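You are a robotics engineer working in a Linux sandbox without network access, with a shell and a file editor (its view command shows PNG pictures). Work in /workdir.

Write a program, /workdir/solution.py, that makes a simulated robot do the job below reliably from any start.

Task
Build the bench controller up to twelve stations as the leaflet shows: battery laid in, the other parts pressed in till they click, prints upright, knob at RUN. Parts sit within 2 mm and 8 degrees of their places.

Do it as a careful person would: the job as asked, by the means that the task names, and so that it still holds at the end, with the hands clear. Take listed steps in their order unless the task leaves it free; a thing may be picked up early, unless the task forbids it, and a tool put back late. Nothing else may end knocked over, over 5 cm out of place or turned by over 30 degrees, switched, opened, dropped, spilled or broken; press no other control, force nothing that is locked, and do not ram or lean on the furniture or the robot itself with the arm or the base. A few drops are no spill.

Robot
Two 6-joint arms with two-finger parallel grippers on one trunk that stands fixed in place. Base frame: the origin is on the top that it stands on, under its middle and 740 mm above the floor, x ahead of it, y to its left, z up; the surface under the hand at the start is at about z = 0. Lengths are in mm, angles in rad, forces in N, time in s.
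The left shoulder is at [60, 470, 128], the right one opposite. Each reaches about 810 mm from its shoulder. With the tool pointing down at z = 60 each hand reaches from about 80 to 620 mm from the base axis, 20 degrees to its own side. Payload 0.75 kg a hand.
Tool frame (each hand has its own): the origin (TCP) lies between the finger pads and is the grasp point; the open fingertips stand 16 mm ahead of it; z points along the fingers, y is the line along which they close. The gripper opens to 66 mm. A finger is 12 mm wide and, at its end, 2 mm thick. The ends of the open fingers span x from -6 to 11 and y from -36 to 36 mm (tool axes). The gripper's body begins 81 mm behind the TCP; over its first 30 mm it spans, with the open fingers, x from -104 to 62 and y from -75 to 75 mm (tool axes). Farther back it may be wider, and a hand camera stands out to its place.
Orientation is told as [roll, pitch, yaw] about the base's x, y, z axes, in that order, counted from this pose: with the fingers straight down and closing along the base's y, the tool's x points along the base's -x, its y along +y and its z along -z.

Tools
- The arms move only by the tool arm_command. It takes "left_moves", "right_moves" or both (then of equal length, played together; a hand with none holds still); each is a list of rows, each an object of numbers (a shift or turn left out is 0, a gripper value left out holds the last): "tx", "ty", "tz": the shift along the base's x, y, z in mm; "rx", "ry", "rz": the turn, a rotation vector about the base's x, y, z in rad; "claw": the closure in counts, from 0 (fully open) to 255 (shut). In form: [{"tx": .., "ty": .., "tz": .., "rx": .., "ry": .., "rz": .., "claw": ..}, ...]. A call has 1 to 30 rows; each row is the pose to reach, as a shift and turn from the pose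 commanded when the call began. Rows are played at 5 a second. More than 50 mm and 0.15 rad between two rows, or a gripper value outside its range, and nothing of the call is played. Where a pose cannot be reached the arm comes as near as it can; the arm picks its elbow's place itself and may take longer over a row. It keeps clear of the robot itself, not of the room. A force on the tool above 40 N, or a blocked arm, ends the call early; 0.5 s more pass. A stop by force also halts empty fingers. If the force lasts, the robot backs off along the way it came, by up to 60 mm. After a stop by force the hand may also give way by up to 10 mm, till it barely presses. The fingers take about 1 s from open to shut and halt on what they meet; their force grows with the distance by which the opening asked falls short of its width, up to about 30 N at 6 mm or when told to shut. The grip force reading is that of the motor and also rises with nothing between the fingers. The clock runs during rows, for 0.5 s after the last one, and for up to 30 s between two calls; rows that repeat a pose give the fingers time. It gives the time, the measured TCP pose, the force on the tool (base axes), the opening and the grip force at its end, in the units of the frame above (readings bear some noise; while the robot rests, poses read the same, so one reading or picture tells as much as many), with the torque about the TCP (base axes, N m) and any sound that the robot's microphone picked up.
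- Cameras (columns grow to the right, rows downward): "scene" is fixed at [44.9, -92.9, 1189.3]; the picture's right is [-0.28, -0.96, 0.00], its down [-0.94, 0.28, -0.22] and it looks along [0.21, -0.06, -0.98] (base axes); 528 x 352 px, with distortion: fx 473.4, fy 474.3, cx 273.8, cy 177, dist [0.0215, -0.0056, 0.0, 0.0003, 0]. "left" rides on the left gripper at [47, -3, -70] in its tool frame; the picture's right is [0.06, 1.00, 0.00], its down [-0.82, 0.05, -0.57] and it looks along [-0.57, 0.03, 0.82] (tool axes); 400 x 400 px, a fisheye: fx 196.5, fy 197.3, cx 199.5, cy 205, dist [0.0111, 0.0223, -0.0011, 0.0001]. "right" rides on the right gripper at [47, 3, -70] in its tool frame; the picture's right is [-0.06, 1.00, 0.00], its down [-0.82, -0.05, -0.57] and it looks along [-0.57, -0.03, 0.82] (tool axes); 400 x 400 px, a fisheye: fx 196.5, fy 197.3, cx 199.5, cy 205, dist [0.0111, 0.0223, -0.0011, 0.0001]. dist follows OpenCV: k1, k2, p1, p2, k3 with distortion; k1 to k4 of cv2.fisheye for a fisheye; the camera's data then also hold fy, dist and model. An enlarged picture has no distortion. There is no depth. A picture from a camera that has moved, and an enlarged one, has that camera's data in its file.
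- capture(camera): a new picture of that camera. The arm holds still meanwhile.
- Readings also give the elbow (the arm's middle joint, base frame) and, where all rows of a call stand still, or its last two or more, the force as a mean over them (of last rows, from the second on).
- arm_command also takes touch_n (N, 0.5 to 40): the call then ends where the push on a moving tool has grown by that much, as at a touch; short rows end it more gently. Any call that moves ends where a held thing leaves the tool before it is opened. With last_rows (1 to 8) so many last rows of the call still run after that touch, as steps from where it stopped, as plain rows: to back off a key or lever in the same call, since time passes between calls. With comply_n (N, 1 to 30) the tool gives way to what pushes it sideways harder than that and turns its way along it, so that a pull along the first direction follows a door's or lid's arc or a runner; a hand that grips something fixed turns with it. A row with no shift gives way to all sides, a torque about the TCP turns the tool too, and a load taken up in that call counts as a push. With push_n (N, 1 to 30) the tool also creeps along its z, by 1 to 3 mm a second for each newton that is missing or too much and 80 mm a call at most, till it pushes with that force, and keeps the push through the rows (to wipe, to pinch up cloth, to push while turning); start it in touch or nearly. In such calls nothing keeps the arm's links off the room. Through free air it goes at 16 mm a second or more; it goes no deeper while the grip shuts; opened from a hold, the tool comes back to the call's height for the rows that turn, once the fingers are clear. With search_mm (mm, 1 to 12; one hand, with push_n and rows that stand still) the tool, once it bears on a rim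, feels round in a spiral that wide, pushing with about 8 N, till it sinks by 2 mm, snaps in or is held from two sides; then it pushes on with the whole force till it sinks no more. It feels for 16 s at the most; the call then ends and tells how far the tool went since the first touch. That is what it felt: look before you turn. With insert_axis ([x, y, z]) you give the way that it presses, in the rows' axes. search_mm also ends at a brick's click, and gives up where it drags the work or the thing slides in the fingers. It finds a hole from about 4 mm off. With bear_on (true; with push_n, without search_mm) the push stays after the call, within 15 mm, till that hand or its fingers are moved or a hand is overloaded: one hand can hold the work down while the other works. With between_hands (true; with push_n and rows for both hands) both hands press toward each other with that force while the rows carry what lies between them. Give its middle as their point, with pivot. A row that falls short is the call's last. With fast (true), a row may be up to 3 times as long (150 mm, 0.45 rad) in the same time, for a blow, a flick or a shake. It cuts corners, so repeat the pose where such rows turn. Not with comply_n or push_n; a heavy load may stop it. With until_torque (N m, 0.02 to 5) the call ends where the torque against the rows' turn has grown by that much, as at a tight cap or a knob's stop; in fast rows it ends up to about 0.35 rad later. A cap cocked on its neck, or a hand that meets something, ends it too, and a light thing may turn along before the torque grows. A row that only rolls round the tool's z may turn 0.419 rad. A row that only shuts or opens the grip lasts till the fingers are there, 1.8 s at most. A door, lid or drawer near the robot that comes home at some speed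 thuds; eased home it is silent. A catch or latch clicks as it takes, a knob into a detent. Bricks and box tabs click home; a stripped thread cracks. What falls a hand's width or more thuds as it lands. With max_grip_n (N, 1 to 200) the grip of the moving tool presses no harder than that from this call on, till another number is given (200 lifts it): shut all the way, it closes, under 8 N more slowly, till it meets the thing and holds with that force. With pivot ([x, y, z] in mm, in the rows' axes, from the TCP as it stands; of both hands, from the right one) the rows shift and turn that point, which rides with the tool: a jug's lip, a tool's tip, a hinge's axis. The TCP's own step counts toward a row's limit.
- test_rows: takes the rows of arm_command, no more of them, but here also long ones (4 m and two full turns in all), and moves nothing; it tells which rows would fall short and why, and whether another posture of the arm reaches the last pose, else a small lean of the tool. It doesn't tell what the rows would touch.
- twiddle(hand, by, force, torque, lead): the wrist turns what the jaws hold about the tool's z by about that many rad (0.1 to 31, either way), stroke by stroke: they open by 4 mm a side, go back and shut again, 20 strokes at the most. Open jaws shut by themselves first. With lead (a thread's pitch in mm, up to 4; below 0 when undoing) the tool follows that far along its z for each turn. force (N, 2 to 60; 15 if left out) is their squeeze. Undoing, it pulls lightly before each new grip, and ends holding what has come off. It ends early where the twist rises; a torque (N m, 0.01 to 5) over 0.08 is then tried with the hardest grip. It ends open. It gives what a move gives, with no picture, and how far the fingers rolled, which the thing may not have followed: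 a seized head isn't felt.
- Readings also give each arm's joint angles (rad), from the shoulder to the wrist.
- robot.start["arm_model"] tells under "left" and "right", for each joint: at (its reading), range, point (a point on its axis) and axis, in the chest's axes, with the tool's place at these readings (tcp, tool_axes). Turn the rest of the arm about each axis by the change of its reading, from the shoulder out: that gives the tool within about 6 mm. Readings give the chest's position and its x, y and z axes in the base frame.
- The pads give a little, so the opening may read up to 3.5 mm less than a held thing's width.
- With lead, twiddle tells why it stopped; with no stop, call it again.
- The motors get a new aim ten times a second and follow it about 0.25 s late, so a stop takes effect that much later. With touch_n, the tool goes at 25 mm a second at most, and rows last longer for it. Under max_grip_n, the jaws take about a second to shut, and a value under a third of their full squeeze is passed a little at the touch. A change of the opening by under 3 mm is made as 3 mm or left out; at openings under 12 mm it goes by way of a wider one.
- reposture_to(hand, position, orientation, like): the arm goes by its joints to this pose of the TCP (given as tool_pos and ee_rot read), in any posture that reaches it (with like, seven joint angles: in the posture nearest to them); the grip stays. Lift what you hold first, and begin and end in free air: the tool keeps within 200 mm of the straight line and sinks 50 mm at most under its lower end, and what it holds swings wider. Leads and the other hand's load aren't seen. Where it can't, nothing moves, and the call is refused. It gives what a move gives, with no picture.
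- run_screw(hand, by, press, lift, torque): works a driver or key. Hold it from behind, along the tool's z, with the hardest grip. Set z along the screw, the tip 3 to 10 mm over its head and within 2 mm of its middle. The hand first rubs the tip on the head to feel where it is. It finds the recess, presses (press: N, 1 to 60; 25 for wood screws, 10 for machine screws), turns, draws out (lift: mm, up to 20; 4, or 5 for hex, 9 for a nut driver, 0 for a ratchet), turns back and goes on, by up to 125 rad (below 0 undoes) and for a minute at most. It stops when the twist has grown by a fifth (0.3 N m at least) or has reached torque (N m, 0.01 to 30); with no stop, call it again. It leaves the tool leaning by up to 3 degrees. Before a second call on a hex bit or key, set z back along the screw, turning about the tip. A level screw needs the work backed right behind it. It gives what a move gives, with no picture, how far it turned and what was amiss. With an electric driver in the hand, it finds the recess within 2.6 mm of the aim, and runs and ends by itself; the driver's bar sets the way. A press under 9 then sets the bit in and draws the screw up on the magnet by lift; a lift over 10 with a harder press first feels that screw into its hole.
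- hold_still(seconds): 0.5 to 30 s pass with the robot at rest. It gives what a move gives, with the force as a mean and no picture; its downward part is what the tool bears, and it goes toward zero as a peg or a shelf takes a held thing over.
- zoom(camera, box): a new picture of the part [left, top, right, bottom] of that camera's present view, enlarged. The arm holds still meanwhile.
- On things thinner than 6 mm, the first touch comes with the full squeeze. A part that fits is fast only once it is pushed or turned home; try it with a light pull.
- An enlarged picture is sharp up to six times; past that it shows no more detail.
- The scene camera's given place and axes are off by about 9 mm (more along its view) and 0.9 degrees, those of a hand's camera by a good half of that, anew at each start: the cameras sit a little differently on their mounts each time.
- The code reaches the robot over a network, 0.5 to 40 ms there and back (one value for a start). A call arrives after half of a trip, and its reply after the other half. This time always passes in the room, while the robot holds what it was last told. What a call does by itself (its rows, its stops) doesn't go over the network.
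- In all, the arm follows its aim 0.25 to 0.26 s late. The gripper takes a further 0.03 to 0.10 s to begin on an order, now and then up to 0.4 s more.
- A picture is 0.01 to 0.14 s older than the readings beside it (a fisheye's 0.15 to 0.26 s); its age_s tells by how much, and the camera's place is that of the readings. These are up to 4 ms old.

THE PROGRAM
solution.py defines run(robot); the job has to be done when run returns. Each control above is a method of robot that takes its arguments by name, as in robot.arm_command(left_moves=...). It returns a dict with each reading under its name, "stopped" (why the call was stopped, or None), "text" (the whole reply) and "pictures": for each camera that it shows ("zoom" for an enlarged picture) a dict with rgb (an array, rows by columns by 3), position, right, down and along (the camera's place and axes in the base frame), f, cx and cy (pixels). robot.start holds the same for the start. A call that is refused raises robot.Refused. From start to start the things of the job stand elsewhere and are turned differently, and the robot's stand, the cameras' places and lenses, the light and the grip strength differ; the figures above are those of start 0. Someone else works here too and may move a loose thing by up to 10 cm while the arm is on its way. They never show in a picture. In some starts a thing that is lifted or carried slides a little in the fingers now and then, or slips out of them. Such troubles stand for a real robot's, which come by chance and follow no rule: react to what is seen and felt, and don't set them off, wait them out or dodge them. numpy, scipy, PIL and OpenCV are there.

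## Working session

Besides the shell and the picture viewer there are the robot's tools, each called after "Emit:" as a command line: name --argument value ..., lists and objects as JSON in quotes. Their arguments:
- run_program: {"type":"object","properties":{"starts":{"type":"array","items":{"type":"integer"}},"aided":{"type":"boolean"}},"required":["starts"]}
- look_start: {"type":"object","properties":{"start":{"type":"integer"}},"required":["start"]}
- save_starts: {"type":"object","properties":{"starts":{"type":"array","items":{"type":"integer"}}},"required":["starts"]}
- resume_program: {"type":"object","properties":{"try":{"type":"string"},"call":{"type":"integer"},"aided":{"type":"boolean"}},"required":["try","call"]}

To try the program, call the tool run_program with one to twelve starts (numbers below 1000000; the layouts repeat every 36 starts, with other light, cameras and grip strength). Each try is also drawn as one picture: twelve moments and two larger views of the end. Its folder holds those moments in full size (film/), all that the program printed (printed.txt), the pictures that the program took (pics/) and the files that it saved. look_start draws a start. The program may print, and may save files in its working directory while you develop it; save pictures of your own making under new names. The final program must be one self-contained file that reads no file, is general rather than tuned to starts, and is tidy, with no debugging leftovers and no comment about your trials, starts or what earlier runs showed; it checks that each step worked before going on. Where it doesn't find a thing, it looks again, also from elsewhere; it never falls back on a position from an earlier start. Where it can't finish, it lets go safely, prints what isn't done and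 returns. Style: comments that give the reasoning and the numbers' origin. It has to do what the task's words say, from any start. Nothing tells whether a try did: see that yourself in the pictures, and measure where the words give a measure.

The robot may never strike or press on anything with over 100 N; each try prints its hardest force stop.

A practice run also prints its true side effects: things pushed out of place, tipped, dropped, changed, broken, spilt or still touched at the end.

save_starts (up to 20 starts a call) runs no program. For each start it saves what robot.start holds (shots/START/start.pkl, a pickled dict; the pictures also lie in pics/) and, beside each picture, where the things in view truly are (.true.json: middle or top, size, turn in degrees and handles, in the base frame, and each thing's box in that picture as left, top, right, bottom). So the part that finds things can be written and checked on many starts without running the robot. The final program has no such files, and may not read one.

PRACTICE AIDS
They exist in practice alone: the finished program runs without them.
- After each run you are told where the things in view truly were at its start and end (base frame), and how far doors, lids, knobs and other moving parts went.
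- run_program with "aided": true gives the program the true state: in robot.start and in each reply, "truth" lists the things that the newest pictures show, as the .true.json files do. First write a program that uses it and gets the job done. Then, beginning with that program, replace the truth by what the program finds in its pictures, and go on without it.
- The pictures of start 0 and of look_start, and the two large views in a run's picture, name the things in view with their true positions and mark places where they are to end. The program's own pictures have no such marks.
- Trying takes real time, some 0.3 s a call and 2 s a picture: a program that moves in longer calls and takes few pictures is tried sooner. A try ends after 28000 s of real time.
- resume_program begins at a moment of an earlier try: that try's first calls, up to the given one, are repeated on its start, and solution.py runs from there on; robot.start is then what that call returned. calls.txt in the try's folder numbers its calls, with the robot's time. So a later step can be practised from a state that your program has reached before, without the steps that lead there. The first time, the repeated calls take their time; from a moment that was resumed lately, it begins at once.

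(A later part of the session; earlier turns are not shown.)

Emit:
run_program --starts '[0,1,2,4,5,6,8,10,12,13,14,15]' --aided true

```text
start 0: the program ran to its end; ended at 1291 s after 1044 calls; force stops 0; side effects: none; picture: runs/016_start0/film.png
truly, at the start (base frame, mm): backup battery middle [522.0, -191.0, 9.0], turned -12.0 degrees; two-station module middle [182.0, 2.0, 11.0], turned 135.0 degrees; two-station module middle [306.0, 117.0, 11.0], turned 97.0 degrees; two-station module middle [570.0, 199.0, 11.0], turned -128.0 degrees; two-station module middle [371.0, 93.0, 11.0], turned -124.0 degrees; two-station module middle [429.0, 219.0, 11.0], turned -104.0 degrees; two-station module middle [519.0, 34.0, 11.0], turned -1.0 degrees; green terminal block middle [230.0, -494.0, 10.0], turned 84.0 degrees; green terminal block middle [184.0, -268.0, 10.0], turned 93.0 degrees; green terminal block middle [513.0, -273.0, 10.0], turned 52.0 degrees; green terminal block middle [586.0, -382.0, 10.0], turned 22.0 degrees; green terminal block middle [218.0, -355.0, 10.0], turned -134.0 degrees; green terminal block middle [187.0, -502.0, 10.0], turned -5.0 degrees; white terminal block middle [359.0, -596.0, 10.0], turned -158.0 degrees; blue fuse carrier middle [584.0, 285.0, 8.0], turned -52.0 degrees; orange sensor link middle [244.0, 51.0, 9.0], turned -88.0 degrees
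truly, at the end (base frame, mm): backup battery middle [421.0, -40.0, 77.0], turned -90.0 degrees; two-station module middle [319.0, -124.0, 62.0], turned -90.0 degrees; two-station module middle [319.0, -154.0, 62.0], turned -90.0 degrees; two-station module middle [319.0, -184.0, 62.0], turned -90.0 degrees; two-station module middle [319.0, -214.0, 62.0], turned -90.0 degrees; green terminal block middle [272.0, -244.0, 68.0], turned -89.0 degrees; green terminal block middle [272.0, -274.0, 68.0], turned -91.0 degrees; blue fuse carrier middle [319.0, -94.0, 57.0], turned -90.0 degrees; orange sensor link middle [358.0, -40.0, 77.0], turned -90.0 degrees; red blanking cap middle [269.0, -40.0, 77.0], turned -109.0 degrees; red blanking cap middle [311.0, -40.0, 77.0], turned -73.0 degrees; selector knob middle [413.0, -238.0, 88.0], turned -90.0 degrees; wiring cover middle [303.0, -183.0, 91.0], turned -90.0 degrees
At the cover: the cover is not where it was.
All parts are fitted.

start 1: the program ran to its end; ended at 1516 s after 1219 calls; force stops 2, the hardest at 52 N; side effects: none; picture: runs/016_start1/film.png
truly, at the start (base frame, mm): backup battery middle [487.0, 339.0, 9.0], turned 12.0 degrees; two-station module middle [328.0, 436.0, 11.0], turned -97.0 degrees; two-station module middle [402.0, 325.0, 11.0], turned -22.0 degrees; two-station module middle [111.0, 137.0, 11.0], turned -96.0 degrees; two-station module middle [182.0, 176.0, 11.0], turned -115.0 degrees; two-station module middle [405.0, 577.0, 11.0], turned -121.0 degrees; two-station module middle [320.0, 271.0, 11.0], turned 123.0 degrees; green terminal block middle [520.0, -55.0, 10.0], turned 154.0 degrees; green terminal block middle [234.0, -370.0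, 10.0], turned -56.0 degrees; green terminal block middle [391.0, -184.0, 10.0], turned -100.0 degrees; green terminal block middle [193.0, 95.0, 10.0], turned 42.0 degrees; green terminal block middle [317.0, -188.0, 10.0], turned 120.0 degrees; green terminal block middle [156.0, -80.0, 10.0], turned 31.0 degrees; white terminal block middle [257.0, -214.0, 10.0], turned 44.0 degrees; blue fuse carrier middle [301.0, 336.0, 8.0], turned 35.0 degrees; red blanking cap middle [456.0, 235.0, 9.0], turned 129.0 degrees
truly, at the end (base frame, mm): backup battery middle [421.0, 161.0, 77.0], turned -90.0 degrees; two-station module middle [319.0, -14.0, 62.0], turned -90.0 degrees; two-station module middle [319.0, 16.0, 62.0], turned -90.0 degrees; two-station module middle [319.0, -44.0, 62.0], turned -90.0 degrees; two-station module middle [319.0, 76.0, 62.0], turned -90.0 degrees; two-station module middle [319.0, -74.0, 62.0], turned -90.0 degrees; two-station module middle [319.0, 46.0, 62.0], turned -90.0 degrees; green terminal block middle [272.0, -14.0, 68.0], turned -90.0 degrees; green terminal block middle [272.0, 46.0, 69.0], turned -88.0 degrees; green terminal block middle [272.0, 16.0, 68.0], turned -91.0 degrees; green terminal block middle [272.0, 76.0, 68.0], turned -91.0 degrees; white terminal block middle [272.0, 106.0, 68.0], turned -90.0 degrees; blue fuse carrier middle [319.0, 106.0, 57.0], turned -91.0 degrees; orange sensor link middle [358.0, 160.0, 77.0], turned -90.0 degrees; red blanking cap middle [269.0, 160.0, 77.0], turned 170.0 degrees; red blanking cap middle [311.0, 160.0, 77.0], turned 36.0 degrees
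At the bay 2: the module has slid in the fingers.
At the bay 4: the module has slid in the fingers.
At the bay 4: the module has slid in the fingers.
At the bay 4: the module has slid in the fingers.
At the bay 6: the module has slid in the fingers.
The terminal 2 is filled, but no click was heard.
At the terminal 5: the green block has slid in the fingers.
At the terminal 6: the green block has slid in the fingers.
At the fuse: the fuse carrier has slid in the fingers.
At the battery: the battery is not where it was.
All parts are fitted.

start 2: the program ran to its end; ended at 1520 s after 1153 calls; force stops 1, the hardest at 46 N; side effects: none; picture: runs/016_start2/film.png
truly, at the start (base frame, mm): backup battery middle [415.0, 393.0, 9.0], turned 57.0 degrees; two-station module middle [495.0, 516.0, 11.0], turned 99.0 degrees; two-station module middle [70.0, 160.0, 11.0], turned -74.0 degrees; two-station module middle [351.0, 444.0, 11.0], turned 177.0 degrees; two-station module middle [145.0, 107.0, 11.0], turned -23.0 degrees; two-station module middle [254.0, 611.0, 11.0], turned -110.0 degrees; two-station module middle [444.0, 312.0, 11.0], turned -66.0 degrees; green terminal block middle [360.0, -123.0, 10.0], turned -5.0 degrees; green terminal block middle [81.0, 16.0, 10.0], turned -58.0 degrees; green terminal block middle [146.0, -271.0, 10.0], turned 31.0 degrees; green terminal block middle [56.0, -78.0, 10.0], turned 131.0 degrees; green terminal block middle [187.0, -127.0, 10.0], turned 151.0 degrees; green terminal block middle [201.0, -181.0, 10.0], turned -88.0 degrees; white terminal block middle [447.0, 55.0, 10.0], turned -54.0 degrees; blue fuse carrier middle [277.0, 445.0, 8.0], turned 88.0 degrees; orange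 sensor link middle [134.0, 335.0, 9.0], turned 67.0 degrees
truly, at the end (base frame, mm): backup battery middle [372.0, 210.0, 78.0], turned -90.0 degrees; two-station module middle [269.0, 66.0, 62.0], turned -90.0 degrees; two-station module middle [269.0, 96.0, 62.0], turned -90.0 degrees; two-station module middle [269.0, -24.0, 62.0], turned -90.0 degrees; two-station module middle [269.0, 36.0, 62.0], turned -90.0 degrees; two-station module middle [269.0, 126.0, 62.0], turned -90.0 degrees; green terminal block middle [222.0, -24.0, 68.0], turned -91.0 degrees; green terminal block middle [222.0, 126.0, 68.0], turned -88.0 degrees; green terminal block middle [222.0, 66.0, 68.0], turned -90.0 degrees; green terminal block middle [222.0, 36.0, 68.0], turned -89.0 degrees; blue fuse carrier middle [269.0, 156.0, 57.0], turned -90.0 degrees; orange sensor link middle [308.0, 210.0, 77.0], turned -90.0 degrees; red blanking cap middle [219.0, 210.0, 77.0], turned 60.0 degrees; red blanking cap middle [261.0, 210.0, 77.0], turned -87.0 degrees; selector knob middle [363.0, 12.0, 88.0], turned -89.0 degrees; wiring cover middle [253.0, 67.0, 91.0], turned -90.0 degrees
At the bay 1: the module is not where it was.
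At the bay 1: the left arm fell short: stopped in row 1 (left hand): the force on the tool passed its limit at 46 N (the readings are from after the stop); the commanded pose is now the measured one.
At the bay 1: the module is not where it was.
At the bay 1: the module has slid in the fingers.
At the bay 4: the left arm fell short: stopped in row 3 (left hand): the held thing left the tool; the commanded pose is now the measured one.
At the bay 4: the module has slipped from the fingers.
At the terminal 6: the green block has slid in the fingers.
At the battery: the battery is not where it was.
All parts are fitted.

start 4: the program ran to its end; ended at 1864 s after 1512 calls; force stops 1, the hardest at 40 N; side effects: none; picture: runs/016_start4/film.png
truly, at the start (base frame, mm): backup battery middle [521.0, 34.0, 9.0], turned 163.0 degrees; two-station module middle [365.0, 135.0, 11.0], turned -129.0 degrees; two-station module middle [205.0, 153.0, 11.0], turned 87.0 degrees; two-station module middle [520.0, 206.0, 11.0], turned -4.0 degrees; two-station module middle [512.0, 312.0, 11.0], turned -90.0 degrees; two-station module middle [538.0, -66.0, 11.0], turned 36.0 degrees; two-station module middle [163.0, -117.0, 11.0], turned -166.0 degrees; green terminal block middle [170.0, -243.0, 10.0], turned -45.0 degrees; green terminal block middle [318.0, -576.0, 10.0], turned 138.0 degrees; green terminal block middle [376.0, -383.0, 10.0], turned -154.0 degrees; green terminal block middle [515.0, -232.0, 10.0], turned 100.0 degrees; green terminal block middle [94.0, -608.0, 10.0], turned -164.0 degrees; green terminal block middle [232.0, -665.0, 10.0], turned -47.0 degrees; white terminal block middle [307.0, -374.0, 10.0], turned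 -29.0 degrees; blue fuse carrier middle [442.0, 143.0, 8.0], turned 71.0 degrees; orange sensor link middle [296.0, 290.0, 9.0], turned -112.0 degrees
truly, at the end (base frame, mm): backup battery middle [422.0, -40.0, 77.0], turned -89.0 degrees; two-station module middle [319.0, -184.0, 62.0], turned -90.0 degrees; two-station module middle [319.0, -154.0, 62.0], turned -90.0 degrees; two-station module middle [319.0, -214.0, 62.0], turned -90.0 degrees; two-station module middle [319.0, -244.0, 62.0], turned -89.0 degrees; two-station module middle [319.0, -274.0, 62.0], turned -90.0 degrees; green terminal block middle [272.0, -184.0, 68.0], turned -90.0 degrees; blue fuse carrier middle [319.0, -94.0, 57.0], turned -90.0 degrees; orange sensor link middle [358.0, -40.0, 77.0], turned -90.0 degrees; red blanking cap middle [311.0, -40.0, 77.0], turned -2.0 degrees; red blanking cap middle [269.0, -40.0, 77.0], turned 10.0 degrees; selector knob middle [413.0, -238.0, 88.0], turned -90.0 degrees; wiring cover middle [303.0, -183.0, 91.0], turned -90.0 degrees
At the bay 3: the module has slid in the fingers.
At the bay 3: the module has slid in the fingers.
At the bay 6: the module is not where it was.
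At the fuse: the fuse carrier has slid in the fingers.
At the battery: the left arm fell short: stopped in row 6 (left hand): the held thing left the tool; the commanded pose is now the measured one.
At the battery: the battery has slipped from the fingers.
At the battery: the battery is not where it was.
At the battery: the battery is not where it was.
At the battery: the battery is not where it was.
At the battery: the right arm fell short: out of reach.
At the battery: the right arm fell short: out of reach.
At the battery: the right arm fell short: out of reach.
At the battery: the right arm fell short: out of reach.
All parts are fitted.

start 5: the program ran to its end; ended at 1233 s after 973 calls; force stops 0; side effects: none; picture: runs/016_start5/film.png
truly, at the start (base frame, mm): backup battery middle [458.0, 350.0, 9.0], turned 15.0 degrees; two-station module middle [278.0, 508.0, 11.0], turned -174.0 degrees; two-station module middle [179.0, 82.0, 11.0], turned 143.0 degrees; two-station module middle [465.0, 280.0, 11.0], turned 129.0 degrees; two-station module middle [197.0, 428.0, 11.0], turned -117.0 degrees; two-station module middle [118.0, 258.0, 11.0], turned 179.0 degrees; two-station module middle [319.0, 380.0, 11.0], turned -97.0 degrees; green terminal block middle [169.0, -268.0, 10.0], turned -6.0 degrees; green terminal block middle [540.0, -130.0, 10.0], turned -179.0 degrees; green terminal block middle [159.0, -177.0, 10.0], turned 77.0 degrees; green terminal block middle [542.0, -75.0, 10.0], turned 122.0 degrees; green terminal block middle [324.0, -404.0, 10.0], turned -176.0 degrees; green terminal block middle [228.0, -169.0, 10.0], turned -132.0 degrees; white terminal block middle [307.0, -471.0, 10.0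], turned -28.0 degrees; blue fuse carrier middle [371.0, 481.0, 8.0], turned 49.0 degrees; orange sensor link middle [88.0, 157.0, 9.0], turned -48.0 degrees
truly, at the end (base frame, mm): backup battery middle [420.0, 160.0, 79.0], turned -90.0 degrees; two-station module middle [319.0, -44.0, 62.0], turned -90.0 degrees; two-station module middle [319.0, 76.0, 62.0], turned -90.0 degrees; two-station module middle [319.0, 16.0, 62.0], turned -90.0 degrees; two-station module middle [319.0, -74.0, 62.0], turned -90.0 degrees; two-station module middle [319.0, -14.0, 62.0], turned -90.0 degrees; green terminal block middle [272.0, -44.0, 68.0], turned -90.0 degrees; green terminal block middle [272.0, -74.0, 68.0], turned -91.0 degrees; blue fuse carrier middle [319.0, 106.0, 57.0], turned -90.0 degrees; orange sensor link middle [358.0, 160.0, 77.0], turned -90.0 degrees; red blanking cap middle [269.0, 160.0, 77.0], turned 163.0 degrees; red blanking cap middle [311.0, 160.0, 77.0], turned -117.0 degrees; selector knob middle [413.0, -38.0, 88.0], turned -90.0 degrees; wiring cover middle [303.0, 16.0, 91.0], turned -90.0 degrees
At the battery: the battery is not where it was.
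All parts are fitted.

start 6: the program ran to its end; ended at 1394 s after 1090 calls; force stops 1, the hardest at 52 N; side effects: none; picture: runs/016_start6/film.png
truly, at the start (base frame, mm): backup battery middle [372.0, 281.0, 9.0], turned -49.0 degrees; two-station module middle [568.0, 399.0, 11.0], turned -131.0 degrees; two-station module middle [128.0, 97.0, 11.0], turned -9.0 degrees; two-station module middle [111.0, 197.0, 11.0], turned -45.0 degrees; two-station module middle [260.0, 367.0, 11.0], turned 166.0 degrees; two-station module middle [233.0, 530.0, 11.0], turned -20.0 degrees; two-station module middle [407.0, 388.0, 11.0], turned -98.0 degrees; green terminal block middle [113.0, -348.0, 10.0], turned -98.0 degrees; green terminal block middle [120.0, -215.0, 10.0], turned 140.0 degrees; green terminal block middle [385.0, -185.0, 10.0], turned -129.0 degrees; green terminal block middle [293.0, -319.0, 10.0], turned -50.0 degrees; green terminal block middle [154.0, -23.0, 10.0], turned 143.0 degrees; green terminal block middle [336.0, -459.0, 10.0], turned -175.0 degrees; white terminal block middle [423.0, -377.0, 10.0], turned -110.0 degrees; blue fuse carrier middle [161.0, 378.0, 8.0], turned -98.0 degrees; orange sensor link middle [267.0, 259.0, 9.0], turned -129.0 degrees
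truly, at the end (base frame, mm): backup battery middle [421.0, 160.0, 77.0], turned -90.0 degrees; two-station module middle [319.0, -44.0, 62.0], turned -91.0 degrees; two-station module middle [319.0, 76.0, 62.0], turned -90.0 degrees; two-station module middle [319.0, 16.0, 62.0], turned -90.0 degrees; two-station module middle [319.0, 46.0, 62.0], turned -90.0 degrees; blue fuse carrier middle [319.0, 106.0, 57.0], turned -90.0 degrees; orange sensor link middle [358.0, 160.0, 77.0], turned -89.0 degrees; red blanking cap middle [311.0, 160.0, 77.0], turned -58.0 degrees; red blanking cap middle [269.0, 160.0, 77.0], turned -81.0 degrees; selector knob middle [413.0, -38.0, 88.0], turned -90.0 degrees; wiring cover middle [303.0, 17.0, 91.0], turned -90.0 degrees
At the common terminal: the white block has slid in the fingers.
All parts are fitted.

start 8: the program ran to its end; ended at 1508 s after 1146 calls; force stops 0; side effects: none; picture: runs/016_start8/film.png
truly, at the start (base frame, mm): backup battery middle [533.0, 28.0, 9.0], turned -92.0 degrees; two-station module middle [271.0, 196.0, 11.0], turned -16.0 degrees; two-station module middle [335.0, 257.0, 11.0], turned -72.0 degrees; two-station module middle [264.0, 295.0, 11.0], turned 119.0 degrees; two-station module middle [537.0, -168.0, 11.0], turned 143.0 degrees; two-station module middle [510.0, 176.0, 11.0], turned 43.0 degrees; two-station module middle [338.0, 186.0, 11.0], turned 84.0 degrees; green terminal block middle [206.0, -42.0, 10.0], turned -76.0 degrees; green terminal block middle [557.0, -296.0, 10.0], turned -62.0 degrees; green terminal block middle [269.0, -248.0, 10.0], turned 178.0 degrees; green terminal block middle [326.0, -354.0, 10.0], turned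 -82.0 degrees; green terminal block middle [295.0, -314.0, 10.0], turned 180.0 degrees; green terminal block middle [72.0, -328.0, 10.0], turned 160.0 degrees; white terminal block middle [160.0, -238.0, 10.0], turned -125.0 degrees; blue fuse carrier middle [102.0, 201.0, 8.0], turned -104.0 degrees; orange sensor link middle [185.0, 318.0, 9.0], turned 97.0 degrees
truly, at the end (base frame, mm): backup battery middle [422.0, 60.0, 77.0], turned -90.0 degrees; two-station module middle [319.0, -174.0, 62.0], turned -90.0 degrees; two-station module middle [319.0, -84.0, 62.0], turned -90.0 degrees; two-station module middle [319.0, -54.0, 62.0], turned -90.0 degrees; two-station module middle [319.0, -114.0, 62.0], turned -90.0 degrees; two-station module middle [319.0, -24.0, 62.0], turned -90.0 degrees; green terminal block middle [272.0, -24.0, 68.0], turned -89.0 degrees; green terminal block middle [272.0, -144.0, 68.0], turned -90.0 degrees; green terminal block middle [272.0, -114.0, 68.0], turned -91.0 degrees; green terminal block middle [272.0, -84.0, 68.0], turned -91.0 degrees; white terminal block middle [272.0, 6.0, 68.0], turned -90.0 degrees; blue fuse carrier middle [319.0, 6.0, 57.0], turned -90.0 degrees; orange sensor link middle [358.0, 60.0, 77.0], turned -90.0 degrees; red blanking cap middle [311.0, 60.0, 77.0], turned 54.0 degrees; red blanking cap middle [269.0, 60.0, 77.0], turned -157.0 degrees; selector knob middle [413.0, -138.0, 88.0], turned -90.0 degrees
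At the terminal 5: the green block has slid in the fingers.
At the terminal 5: the green block has slid in the fingers.
At the battery: the battery is not where it was.
At the battery: the battery is not where it was.
All parts are fitted.

start 10: the program ran to its end; ended at 934 s after 612 calls; force stops 0; side effects: none; picture: runs/016_start10/film.png
truly, at the start (base frame, mm): backup battery middle [382.0, 360.0, 9.0], turned -72.0 degrees; two-station module middle [374.0, 281.0, 11.0], turned 180.0 degrees; two-station module middle [384.0, 493.0, 11.0], turned -49.0 degrees; two-station module middle [110.0, 105.0, 11.0], turned -78.0 degrees; two-station module middle [455.0, 214.0, 11.0], turned -153.0 degrees; two-station module middle [321.0, 138.0, 11.0], turned 128.0 degrees; green terminal block middle [203.0, -435.0, 10.0], turned -171.0 degrees; green terminal block middle [248.0, -477.0, 10.0], turned -129.0 degrees; green terminal block middle [161.0, -125.0, 10.0], turned 118.0 degrees; green terminal block middle [487.0, -257.0, 10.0], turned -91.0 degrees; green terminal block middle [417.0, -399.0, 10.0], turned 150.0 degrees; green terminal block middle [313.0, -389.0, 10.0], turned 120.0 degrees; white terminal block middle [313.0, -266.0, 10.0], turned -22.0 degrees; blue fuse carrier middle [172.0, 290.0, 8.0], turned -169.0 degrees; orange sensor link middle [533.0, 88.0, 9.0], turned -165.0 degrees; red blanking cap middle [517.0, 164.0, 9.0], turned -75.0 degrees
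truly, at the end (base frame, mm): backup battery middle [382.0, 360.0, 9.0], turned -72.0 degrees; two-station module middle [491.0, 0.0, 11.0], turned 12.0 degrees; two-station module middle [319.0, -84.0, 62.0], turned -90.0 degrees; two-station module middle [319.0, -144.0, 62.0], turned -90.0 degrees; two-station module middle [319.0, -24.0, 62.0], turned -90.0 degrees; two-station module middle [319.0, -114.0, 62.0], turned -90.0 degrees; two-station module middle [319.0, -54.0, 62.0], turned -90.0 degrees; green terminal block middle [203.0, -435.0, 10.0], turned -171.0 degrees; green terminal block middle [248.0, -477.0, 10.0], turned -129.0 degrees; green terminal block middle [161.0, -125.0, 10.0], turned 118.0 degrees; green terminal block middle [487.0, -257.0, 10.0], turned -91.0 degrees; green terminal block middle [417.0, -399.0, 10.0], turned 150.0 degrees; green terminal block middle [313.0, -389.0, 10.0], turned 120.0 degrees; white terminal block middle [313.0, -266.0, 10.0], turned -22.0 degrees; blue fuse carrier middle [172.0, 290.0, 8.0], turned -169.0 degrees; orange sensor link middle [533.0, 88.0, 9.0], turned -165.0 degrees
At the bay 5: the module is not where it was.
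At the bay 5: the module has slid in the fingers.
At the bay 5: the module has slid in the fingers.
At the bay 6: the fingers did not shut squarely on the module.
At the bay 6: the module cannot be reached.
At the bay 6: the module cannot be reached.
At the bay 6: the module cannot be reached.
At the bay 6: the module cannot be reached.
At the bay 6: the module cannot be reached.
At the bay 6: the module cannot be reached.
At the bay 6: the module cannot be reached.
At the bay 6: the module cannot be reached.
At the bay 6: the module cannot be reached.
At the bay 6: the module cannot be reached.
At the bay 6: the module cannot be reached.
At the bay 6: the module cannot be reached.
At the bay 6: the module cannot be reached.
At the bay 6: the module cannot be reached.
At the bay 6: the module cannot be reached.
At the bay 6: the module cannot be reached.
At the bay 6: the module cannot be reached.
At the bay 6: the module cannot be reached.
At the bay 6: the module cannot be reached.
Not done: bay 6, terminal 1, terminal 2, terminal 3, terminal 4, terminal 5, terminal 6, fuse, common terminal, sensor link, battery, cap 1, cap 2, knob, cover.

start 12: the program ran to its end; ended at 1777 s after 1334 calls; force stops 0; side effects: none; picture: runs/016_start12/film.png
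truly, at the start (base frame, mm): backup battery middle [532.0, 190.0, 9.0], turned -42.0 degrees; two-station module middle [451.0, 386.0, 11.0], turned 174.0 degrees; two-station module middle [646.0, 406.0, 11.0], turned 29.0 degrees; two-station module middle [313.0, 575.0, 11.0], turned -142.0 degrees; two-station module middle [544.0, -28.0, 11.0], turned 179.0 degrees; two-station module middle [437.0, 280.0, 11.0], turned -64.0 degrees; two-station module middle [346.0, 406.0, 11.0], turned 66.0 degrees; green terminal block middle [237.0, 251.0, 10.0], turned -159.0 degrees; green terminal block middle [263.0, -175.0, 10.0], turned -75.0 degrees; green terminal block middle [289.0, -407.0, 10.0], turned -34.0 degrees; green terminal block middle [146.0, 116.0, 10.0], turned -111.0 degrees; green terminal block middle [495.0, -136.0, 10.0], turned -46.0 degrees; green terminal block middle [453.0, -142.0, 10.0], turned -67.0 degrees; white terminal block middle [285.0, -334.0, 10.0], turned 176.0 degrees; blue fuse carrier middle [295.0, 494.0, 8.0], turned -69.0 degrees; orange sensor link middle [160.0, 390.0, 9.0], turned 27.0 degrees
truly, at the end (base frame, mm): backup battery middle [422.0, 160.0, 77.0], turned -90.0 degrees; two-station module middle [319.0, -14.0, 62.0], turned -90.0 degrees; two-station module middle [319.0, -74.0, 62.0], turned -90.0 degrees; two-station module middle [319.0, -44.0, 62.0], turned -90.0 degrees; two-station module middle [319.0, 76.0, 62.0], turned -90.0 degrees; two-station module middle [319.0, 16.0, 62.0], turned -90.0 degrees; green terminal block middle [272.0, 16.0, 68.0], turned -90.0 degrees; green terminal block middle [272.0, 76.0, 68.0], turned -91.0 degrees; blue fuse carrier middle [319.0, 106.0, 57.0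], turned -89.0 degrees; orange sensor link middle [358.0, 160.0, 77.0], turned -91.0 degrees; red blanking cap middle [269.0, 160.0, 77.0], turned 25.0 degrees; red blanking cap middle [311.0, 160.0, 77.0], turned 136.0 degrees; selector knob middle [413.0, -38.0, 88.0], turned -90.0 degrees; wiring cover middle [303.0, 16.0, 91.0], turned -90.0 degrees
At the bay 1: the module has slid in the fingers.
At the bay 2: the module has slid in the fingers.
At the fuse: the left arm fell short: out of reach.
At the fuse: the left arm fell short: out of reach.
At the fuse: the left arm fell short: out of reach.
At the fuse: the left arm fell short: out of reach.
At the fuse: the left arm fell short: out of reach.
At the battery: the battery is not where it was.
At the battery: the battery is not where it was.
At the battery: the battery is not where it was.
At the battery: the battery is not where it was.
At the battery: the battery is not where it was.
At the cover: the cover is not where it was.
All parts are fitted.

start 13: the program ran to its end; ended at 454 s after 373 calls; force stops 20, the hardest at 48 N; side effects: none; picture: runs/016_start13/film.png
truly, at the start (base frame, mm): backup battery middle [434.0, 305.0, 9.0], turned 163.0 degrees; two-station module middle [128.0, 352.0, 11.0], turned 173.0 degrees; two-station module middle [165.0, 2.0, 11.0], turned -66.0 degrees; two-station module middle [237.0, 287.0, 11.0], turned -128.0 degrees; two-station module middle [98.0, 125.0, 11.0], turned 168.0 degrees; two-station module middle [351.0, 432.0, 11.0], turned -24.0 degrees; two-station module middle [645.0, 400.0, 11.0], turned 41.0 degrees; green terminal block middle [511.0, -85.0, 10.0], turned -36.0 degrees; green terminal block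 middle [216.0, -397.0, 10.0], turned -52.0 degrees; green terminal block middle [193.0, -234.0, 10.0], turned -171.0 degrees; green terminal block middle [64.0, -241.0, 10.0], turned 5.0 degrees; green terminal block middle [386.0, -169.0, 10.0], turned 43.0 degrees; green terminal block middle [101.0, -78.0, 10.0], turned -89.0 degrees; white terminal block middle [70.0, -289.0, 10.0], turned -27.0 degrees; blue fuse carrier middle [209.0, 360.0, 8.0], turned 42.0 degrees; orange sensor link middle [331.0, 232.0, 9.0], turned -22.0 degrees
truly, at the end (base frame, mm): backup battery middle [434.0, 305.0, 9.0], turned 163.0 degrees; two-station module middle [128.0, 352.0, 11.0], turned 173.0 degrees; two-station module middle [165.0, 2.0, 11.0], turned -66.0 degrees; two-station module middle [237.0, 287.0, 11.0], turned -128.0 degrees; two-station module middle [98.0, 125.0, 11.0], turned 168.0 degrees; two-station module middle [351.0, 432.0, 11.0], turned -24.0 degrees; two-station module middle [645.0, 400.0, 11.0], turned 41.0 degrees; green terminal block middle [216.0, -397.0, 10.0], turned -52.0 degrees; green terminal block middle [193.0, -234.0, 10.0], turned -171.0 degrees; green terminal block middle [386.0, -169.0, 10.0], turned 43.0 degrees; green terminal block middle [101.0, -78.0, 10.0], turned -89.0 degrees; white terminal block middle [70.0, -289.0, 10.0], turned -27.0 degrees; blue fuse carrier middle [209.0, 360.0, 8.0], turned 42.0 degrees; orange sensor link middle [331.0, 232.0, 9.0], turned -22.0 degrees; red blanking cap middle [456.0, 234.0, 9.0], turned -53.0 degrees; red blanking cap middle [540.0, 280.0, 9.0], turned -104.0 degrees
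he readings are from after the stop); the commanded pose is now the measured one.
At the bay 1: the right arm fell short: stopped in row 1 (right hand): the force on the tool passed its limit at 48 N (the readings are from after the stop); the commanded pose is now the measured one.
At the bay 1: the right arm fell short: stopped in row 1 (right hand): the force on the tool passed its limit at 41 N (the readings are from after the stop); the commanded pose is now the measured one.
At the bay 1: the right arm fell short: stopped in row 1 (right hand): the force on the tool passed its limit at 42 N (the readings are from after the stop); the commanded pose is now the measured one.
At the bay 1: the right arm fell short: stopped in row 1 (right hand): the force on the tool passed its limit at 44 N (the readings are from after the stop); the commanded pose is now the measured one.
At the bay 1: the right arm fell short: stopped in row 1 (right hand): the force on the tool passed its limit at 44 N (the readings are from after the stop); the commanded pose is now the measured one.
At the bay 1: the right arm fell short: stopped in row 1 (right hand): the force on the tool passed its limit at 40 N (the readings are from after the stop); the commanded pose is now the measured one.
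At the bay 1: the right arm fell short: stopped in row 1 (right hand): the force on the tool passed its limit at 40 N (the readings are from after the stop); the commanded pose is now the measured one.
At the bay 1: the right arm fell short: stopped in row 1 (right hand): the force on the tool passed its limit at 40 N (the readings are from after the stop); the commanded pose is now the measured one.
At the bay 1: the right arm fell short: stopped in row 1 (right hand): the force on the tool passed its limit at 40 N (the readings are from after the stop); the commanded pose is now the measured one.
At the bay 1: the right arm fell short: stopped in row 1 (right hand): the force on the tool passed its limit at 40 N (the readings are from after the stop); the commanded pose is now the measured one.
At the bay 1: the right arm fell short: stopped in row 1 (right hand): the force on the tool passed its limit at 40 N (the readings are from after the stop); the commanded pose is now the measured one.
Not done: bay 1, bay 2, bay 3, bay 4, bay 5, bay 6, terminal 1, terminal 2, terminal 3, terminal 4, terminal 5, terminal 6, fuse, common terminal, sensor link, battery, cap 1, cap 2, knob, cover.

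start 14: the program ran to its end; ended at 1466 s after 1120 calls; force stops 2, the hardest at 40 N; side effects: none; picture: runs/016_start14/film.png
truly, at the start (base frame, mm): backup battery middle [453.0, 406.0, 9.0], turned 67.0 degrees; two-station module middle [198.0, 274.0, 11.0], turned 177.0 degrees; two-station module middle [477.0, 317.0, 11.0], turned -158.0 degrees; two-station module middle [594.0, 500.0, 11.0], turned 109.0 degrees; two-station module middle [426.0, 512.0, 11.0], turned -7.0 degrees; two-station module middle [206.0, 590.0, 11.0], turned 175.0 degrees; two-station module middle [540.0, 277.0, 11.0], turned 38.0 degrees; green terminal block middle [189.0, -124.0, 10.0], turned -81.0 degrees; green terminal block middle [307.0, -362.0, 10.0], turned -48.0 degrees; green terminal block middle [473.0, -113.0, 10.0], turned 27.0 degrees; green terminal block middle [420.0, -119.0, 10.0], turned -107.0 degrees; green terminal block middle [558.0, 35.0, 10.0], turned -172.0 degrees; green terminal block middle [157.0, 50.0, 10.0], turned -175.0 degrees; white terminal block middle [91.0, -209.0, 10.0], turned 45.0 degrees; blue fuse carrier middle [142.0, 373.0, 8.0], turned -159.0 degrees; orange sensor link middle [358.0, 311.0, 9.0], turned 92.0 degrees
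truly, at the end (base frame, mm): backup battery middle [421.0, 210.0, 77.0], turned -90.0 degrees; two-station module middle [319.0, 126.0, 62.0], turned -90.0 degrees; two-station module middle [319.0, 96.0, 62.0], turned -89.0 degrees; two-station module middle [319.0, -24.0, 62.0], turned -90.0 degrees; two-station module middle [319.0, 6.0, 62.0], turned -89.0 degrees; two-station module middle [319.0, 66.0, 62.0], turned -90.0 degrees; green terminal block middle [272.0, 126.0, 68.0], turned -91.0 degrees; blue fuse carrier middle [319.0, 156.0, 57.0], turned -90.0 degrees; orange sensor link middle [358.0, 210.0, 77.0], turned -90.0 degrees; red blanking cap middle [311.0, 210.0, 77.0], turned 75.0 degrees; red blanking cap middle [269.0, 210.0, 77.0], turned -134.0 degrees; selector knob middle [413.0, 12.0, 88.0], turned -89.0 degrees; wiring cover middle [303.0, 66.0, 91.0], turned -90.0 degrees
At the bay 3: the fingers did not shut squarely on the module.
At the bay 5: the left arm fell short: stopped in row 4 (left hand): the held thing left the tool; the commanded pose is now the measured one.
At the bay 5: the module has slipped from the fingers.
At the bay 5: the module is not where it was.
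At the fuse: the left arm fell short: out of reach.
At the battery: the battery is not where it was.
At the battery: the battery is not where it was.
At the knob: the knob has slid in the fingers.
At the cover: the right arm fell short: stopped in row 6 (right hand): the held thing left the tool; the commanded pose is now the measured one.
At the cover: the cover has slipped from the fingers.
At the cover: the cover has slid in the fingers.
All parts are fitted.

start 15: the program ran to its end; ended at 1546 s after 1293 calls; force stops 0; side effects: none; picture: runs/016_start15/film.png
truly, at the start (base frame, mm): backup battery middle [532.0, 24.0, 9.0], turned -50.0 degrees; two-station module middle [245.0, 259.0, 11.0], turned -129.0 degrees; two-station module middle [541.0, 117.0, 11.0], turned -128.0 degrees; two-station module middle [393.0, 180.0, 11.0], turned 35.0 degrees; two-station module middle [174.0, 66.0, 11.0], turned 13.0 degrees; two-station module middle [183.0, 398.0, 11.0], turned -165.0 degrees; two-station module middle [270.0, 429.0, 11.0], turned 163.0 degrees; green terminal block middle [202.0, -79.0, 10.0], turned -4.0 degrees; green terminal block middle [198.0, -15.0, 10.0], turned 113.0 degrees; green terminal block middle [190.0, -398.0, 10.0], turned -117.0 degrees; green terminal block middle [134.0, -124.0, 10.0], turned 66.0 degrees; green terminal block middle [226.0, -363.0, 10.0], turned -100.0 degrees; green terminal block middle [414.0, -290.0, 10.0], turned -56.0 degrees; white terminal block middle [231.0, -490.0, 10.0], turned -18.0 degrees; blue fuse carrier middle [549.0, 400.0, 8.0], turned 11.0 degrees; orange sensor link middle [484.0, 292.0, 9.0], turned -159.0 degrees
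truly, at the end (base frame, mm): backup battery middle [421.0, 61.0, 77.0], turned -90.0 degrees; two-station module middle [319.0, -54.0, 62.0], turned -90.0 degrees; two-station module middle [319.0, -144.0, 62.0], turned -90.0 degrees; two-station module middle [319.0, -84.0, 62.0], turned -89.0 degrees; two-station module middle [319.0, -24.0, 62.0], turned -90.0 degrees; two-station module middle [319.0, -174.0, 62.0], turned -90.0 degrees; two-station module middle [319.0, -114.0, 62.0], turned -90.0 degrees; green terminal block middle [272.0, -84.0, 68.0], turned -91.0 degrees; green terminal block middle [272.0, -24.0, 68.0], turned -90.0 degrees; green terminal block middle [272.0, -54.0, 68.0], turned -91.0 degrees; green terminal block middle [272.0, -114.0, 68.0], turned -90.0 degrees; green terminal block middle [272.0, -174.0, 68.0], turned -90.0 degrees; orange sensor link middle [358.0, 60.0, 77.0], turned -90.0 degrees; red blanking cap middle [269.0, 60.0, 77.0], turned 35.0 degrees; red blanking cap middle [311.0, 60.0, 77.0], turned -23.0 degrees; selector knob middle [413.0, -138.0, 88.0], turned -90.0 degrees
At the bay 1: the module is not where it was.
At the terminal 1: the green block did not go in.
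All parts are fitted.
```

```bash
cd /workdir && ls && wc -l src/*.py dev/*.py && ls runs | tail -20
```

```text
dev
pics
runs
shots
solution.py
src
start0
tmp
tools
    82 src/00_head.py
   117 src/10_shapes.py
    50 src/20_housing.py
   114 src/22_parts.py
   148 src/30_vision.py
    59 src/32_findhousing.py
   111 src/34_findpart.py
    31 src/40_gripper.py
    90 src/45_room.py
   249 src/50_arm.py
    58 src/55_calibration.py
   191 src/60_bench.py
   184 src/65_scout.py
   174 src/70_plan.py
    54 src/75_slide.py
   239 src/80_build.py
     9 src/90_run.py
    52 dev/base.py
    25 dev/cal1.py
    25 dev/cal2.py
    30 dev/cal3.py
    38 dev/dims.py
    36 dev/dims2.py
     5 dev/dimshow.py
    30 dev/ds.py
    24 dev/e1.py
    15 dev/e10.py
    19 dev/e2.py
    34 dev/e3.py
    43 dev/e4.py
    27 dev/e5.py
    34 dev/e6.py
    65 dev/e7.py
    91 dev/e8.py
    12 dev/e9.py
    11 dev/ed.py
    34 dev/fingfit.py
    41 dev/fitrect.py
    38 dev/harness.py
    20 dev/hf.py
    24 dev/kin.py
    49 dev/lib.py
    25 dev/mos.py
    85 dev/parts_param.py
    48 dev/sfm.py
    17 dev/st.py
    11 dev/t.py
    12 dev/t2.py
    23 dev/t3.py
    14 dev/t4.py
     9 dev/t5.py
    17 dev/t6.py
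    41 dev/t7.py
    15 dev/t8.py
    14 dev/t9.py
     8 dev/v.py
     9 dev/w.py
  3130 total
014_start15
014_start16
014_start3
014_start6
015_start0
015_start10
015_start15
015_start16
016_start0
016_start1
016_start10
016_start12
016_start13
016_start14
016_start15
016_start2
016_start4
016_start5
016_start6
016_start8
```

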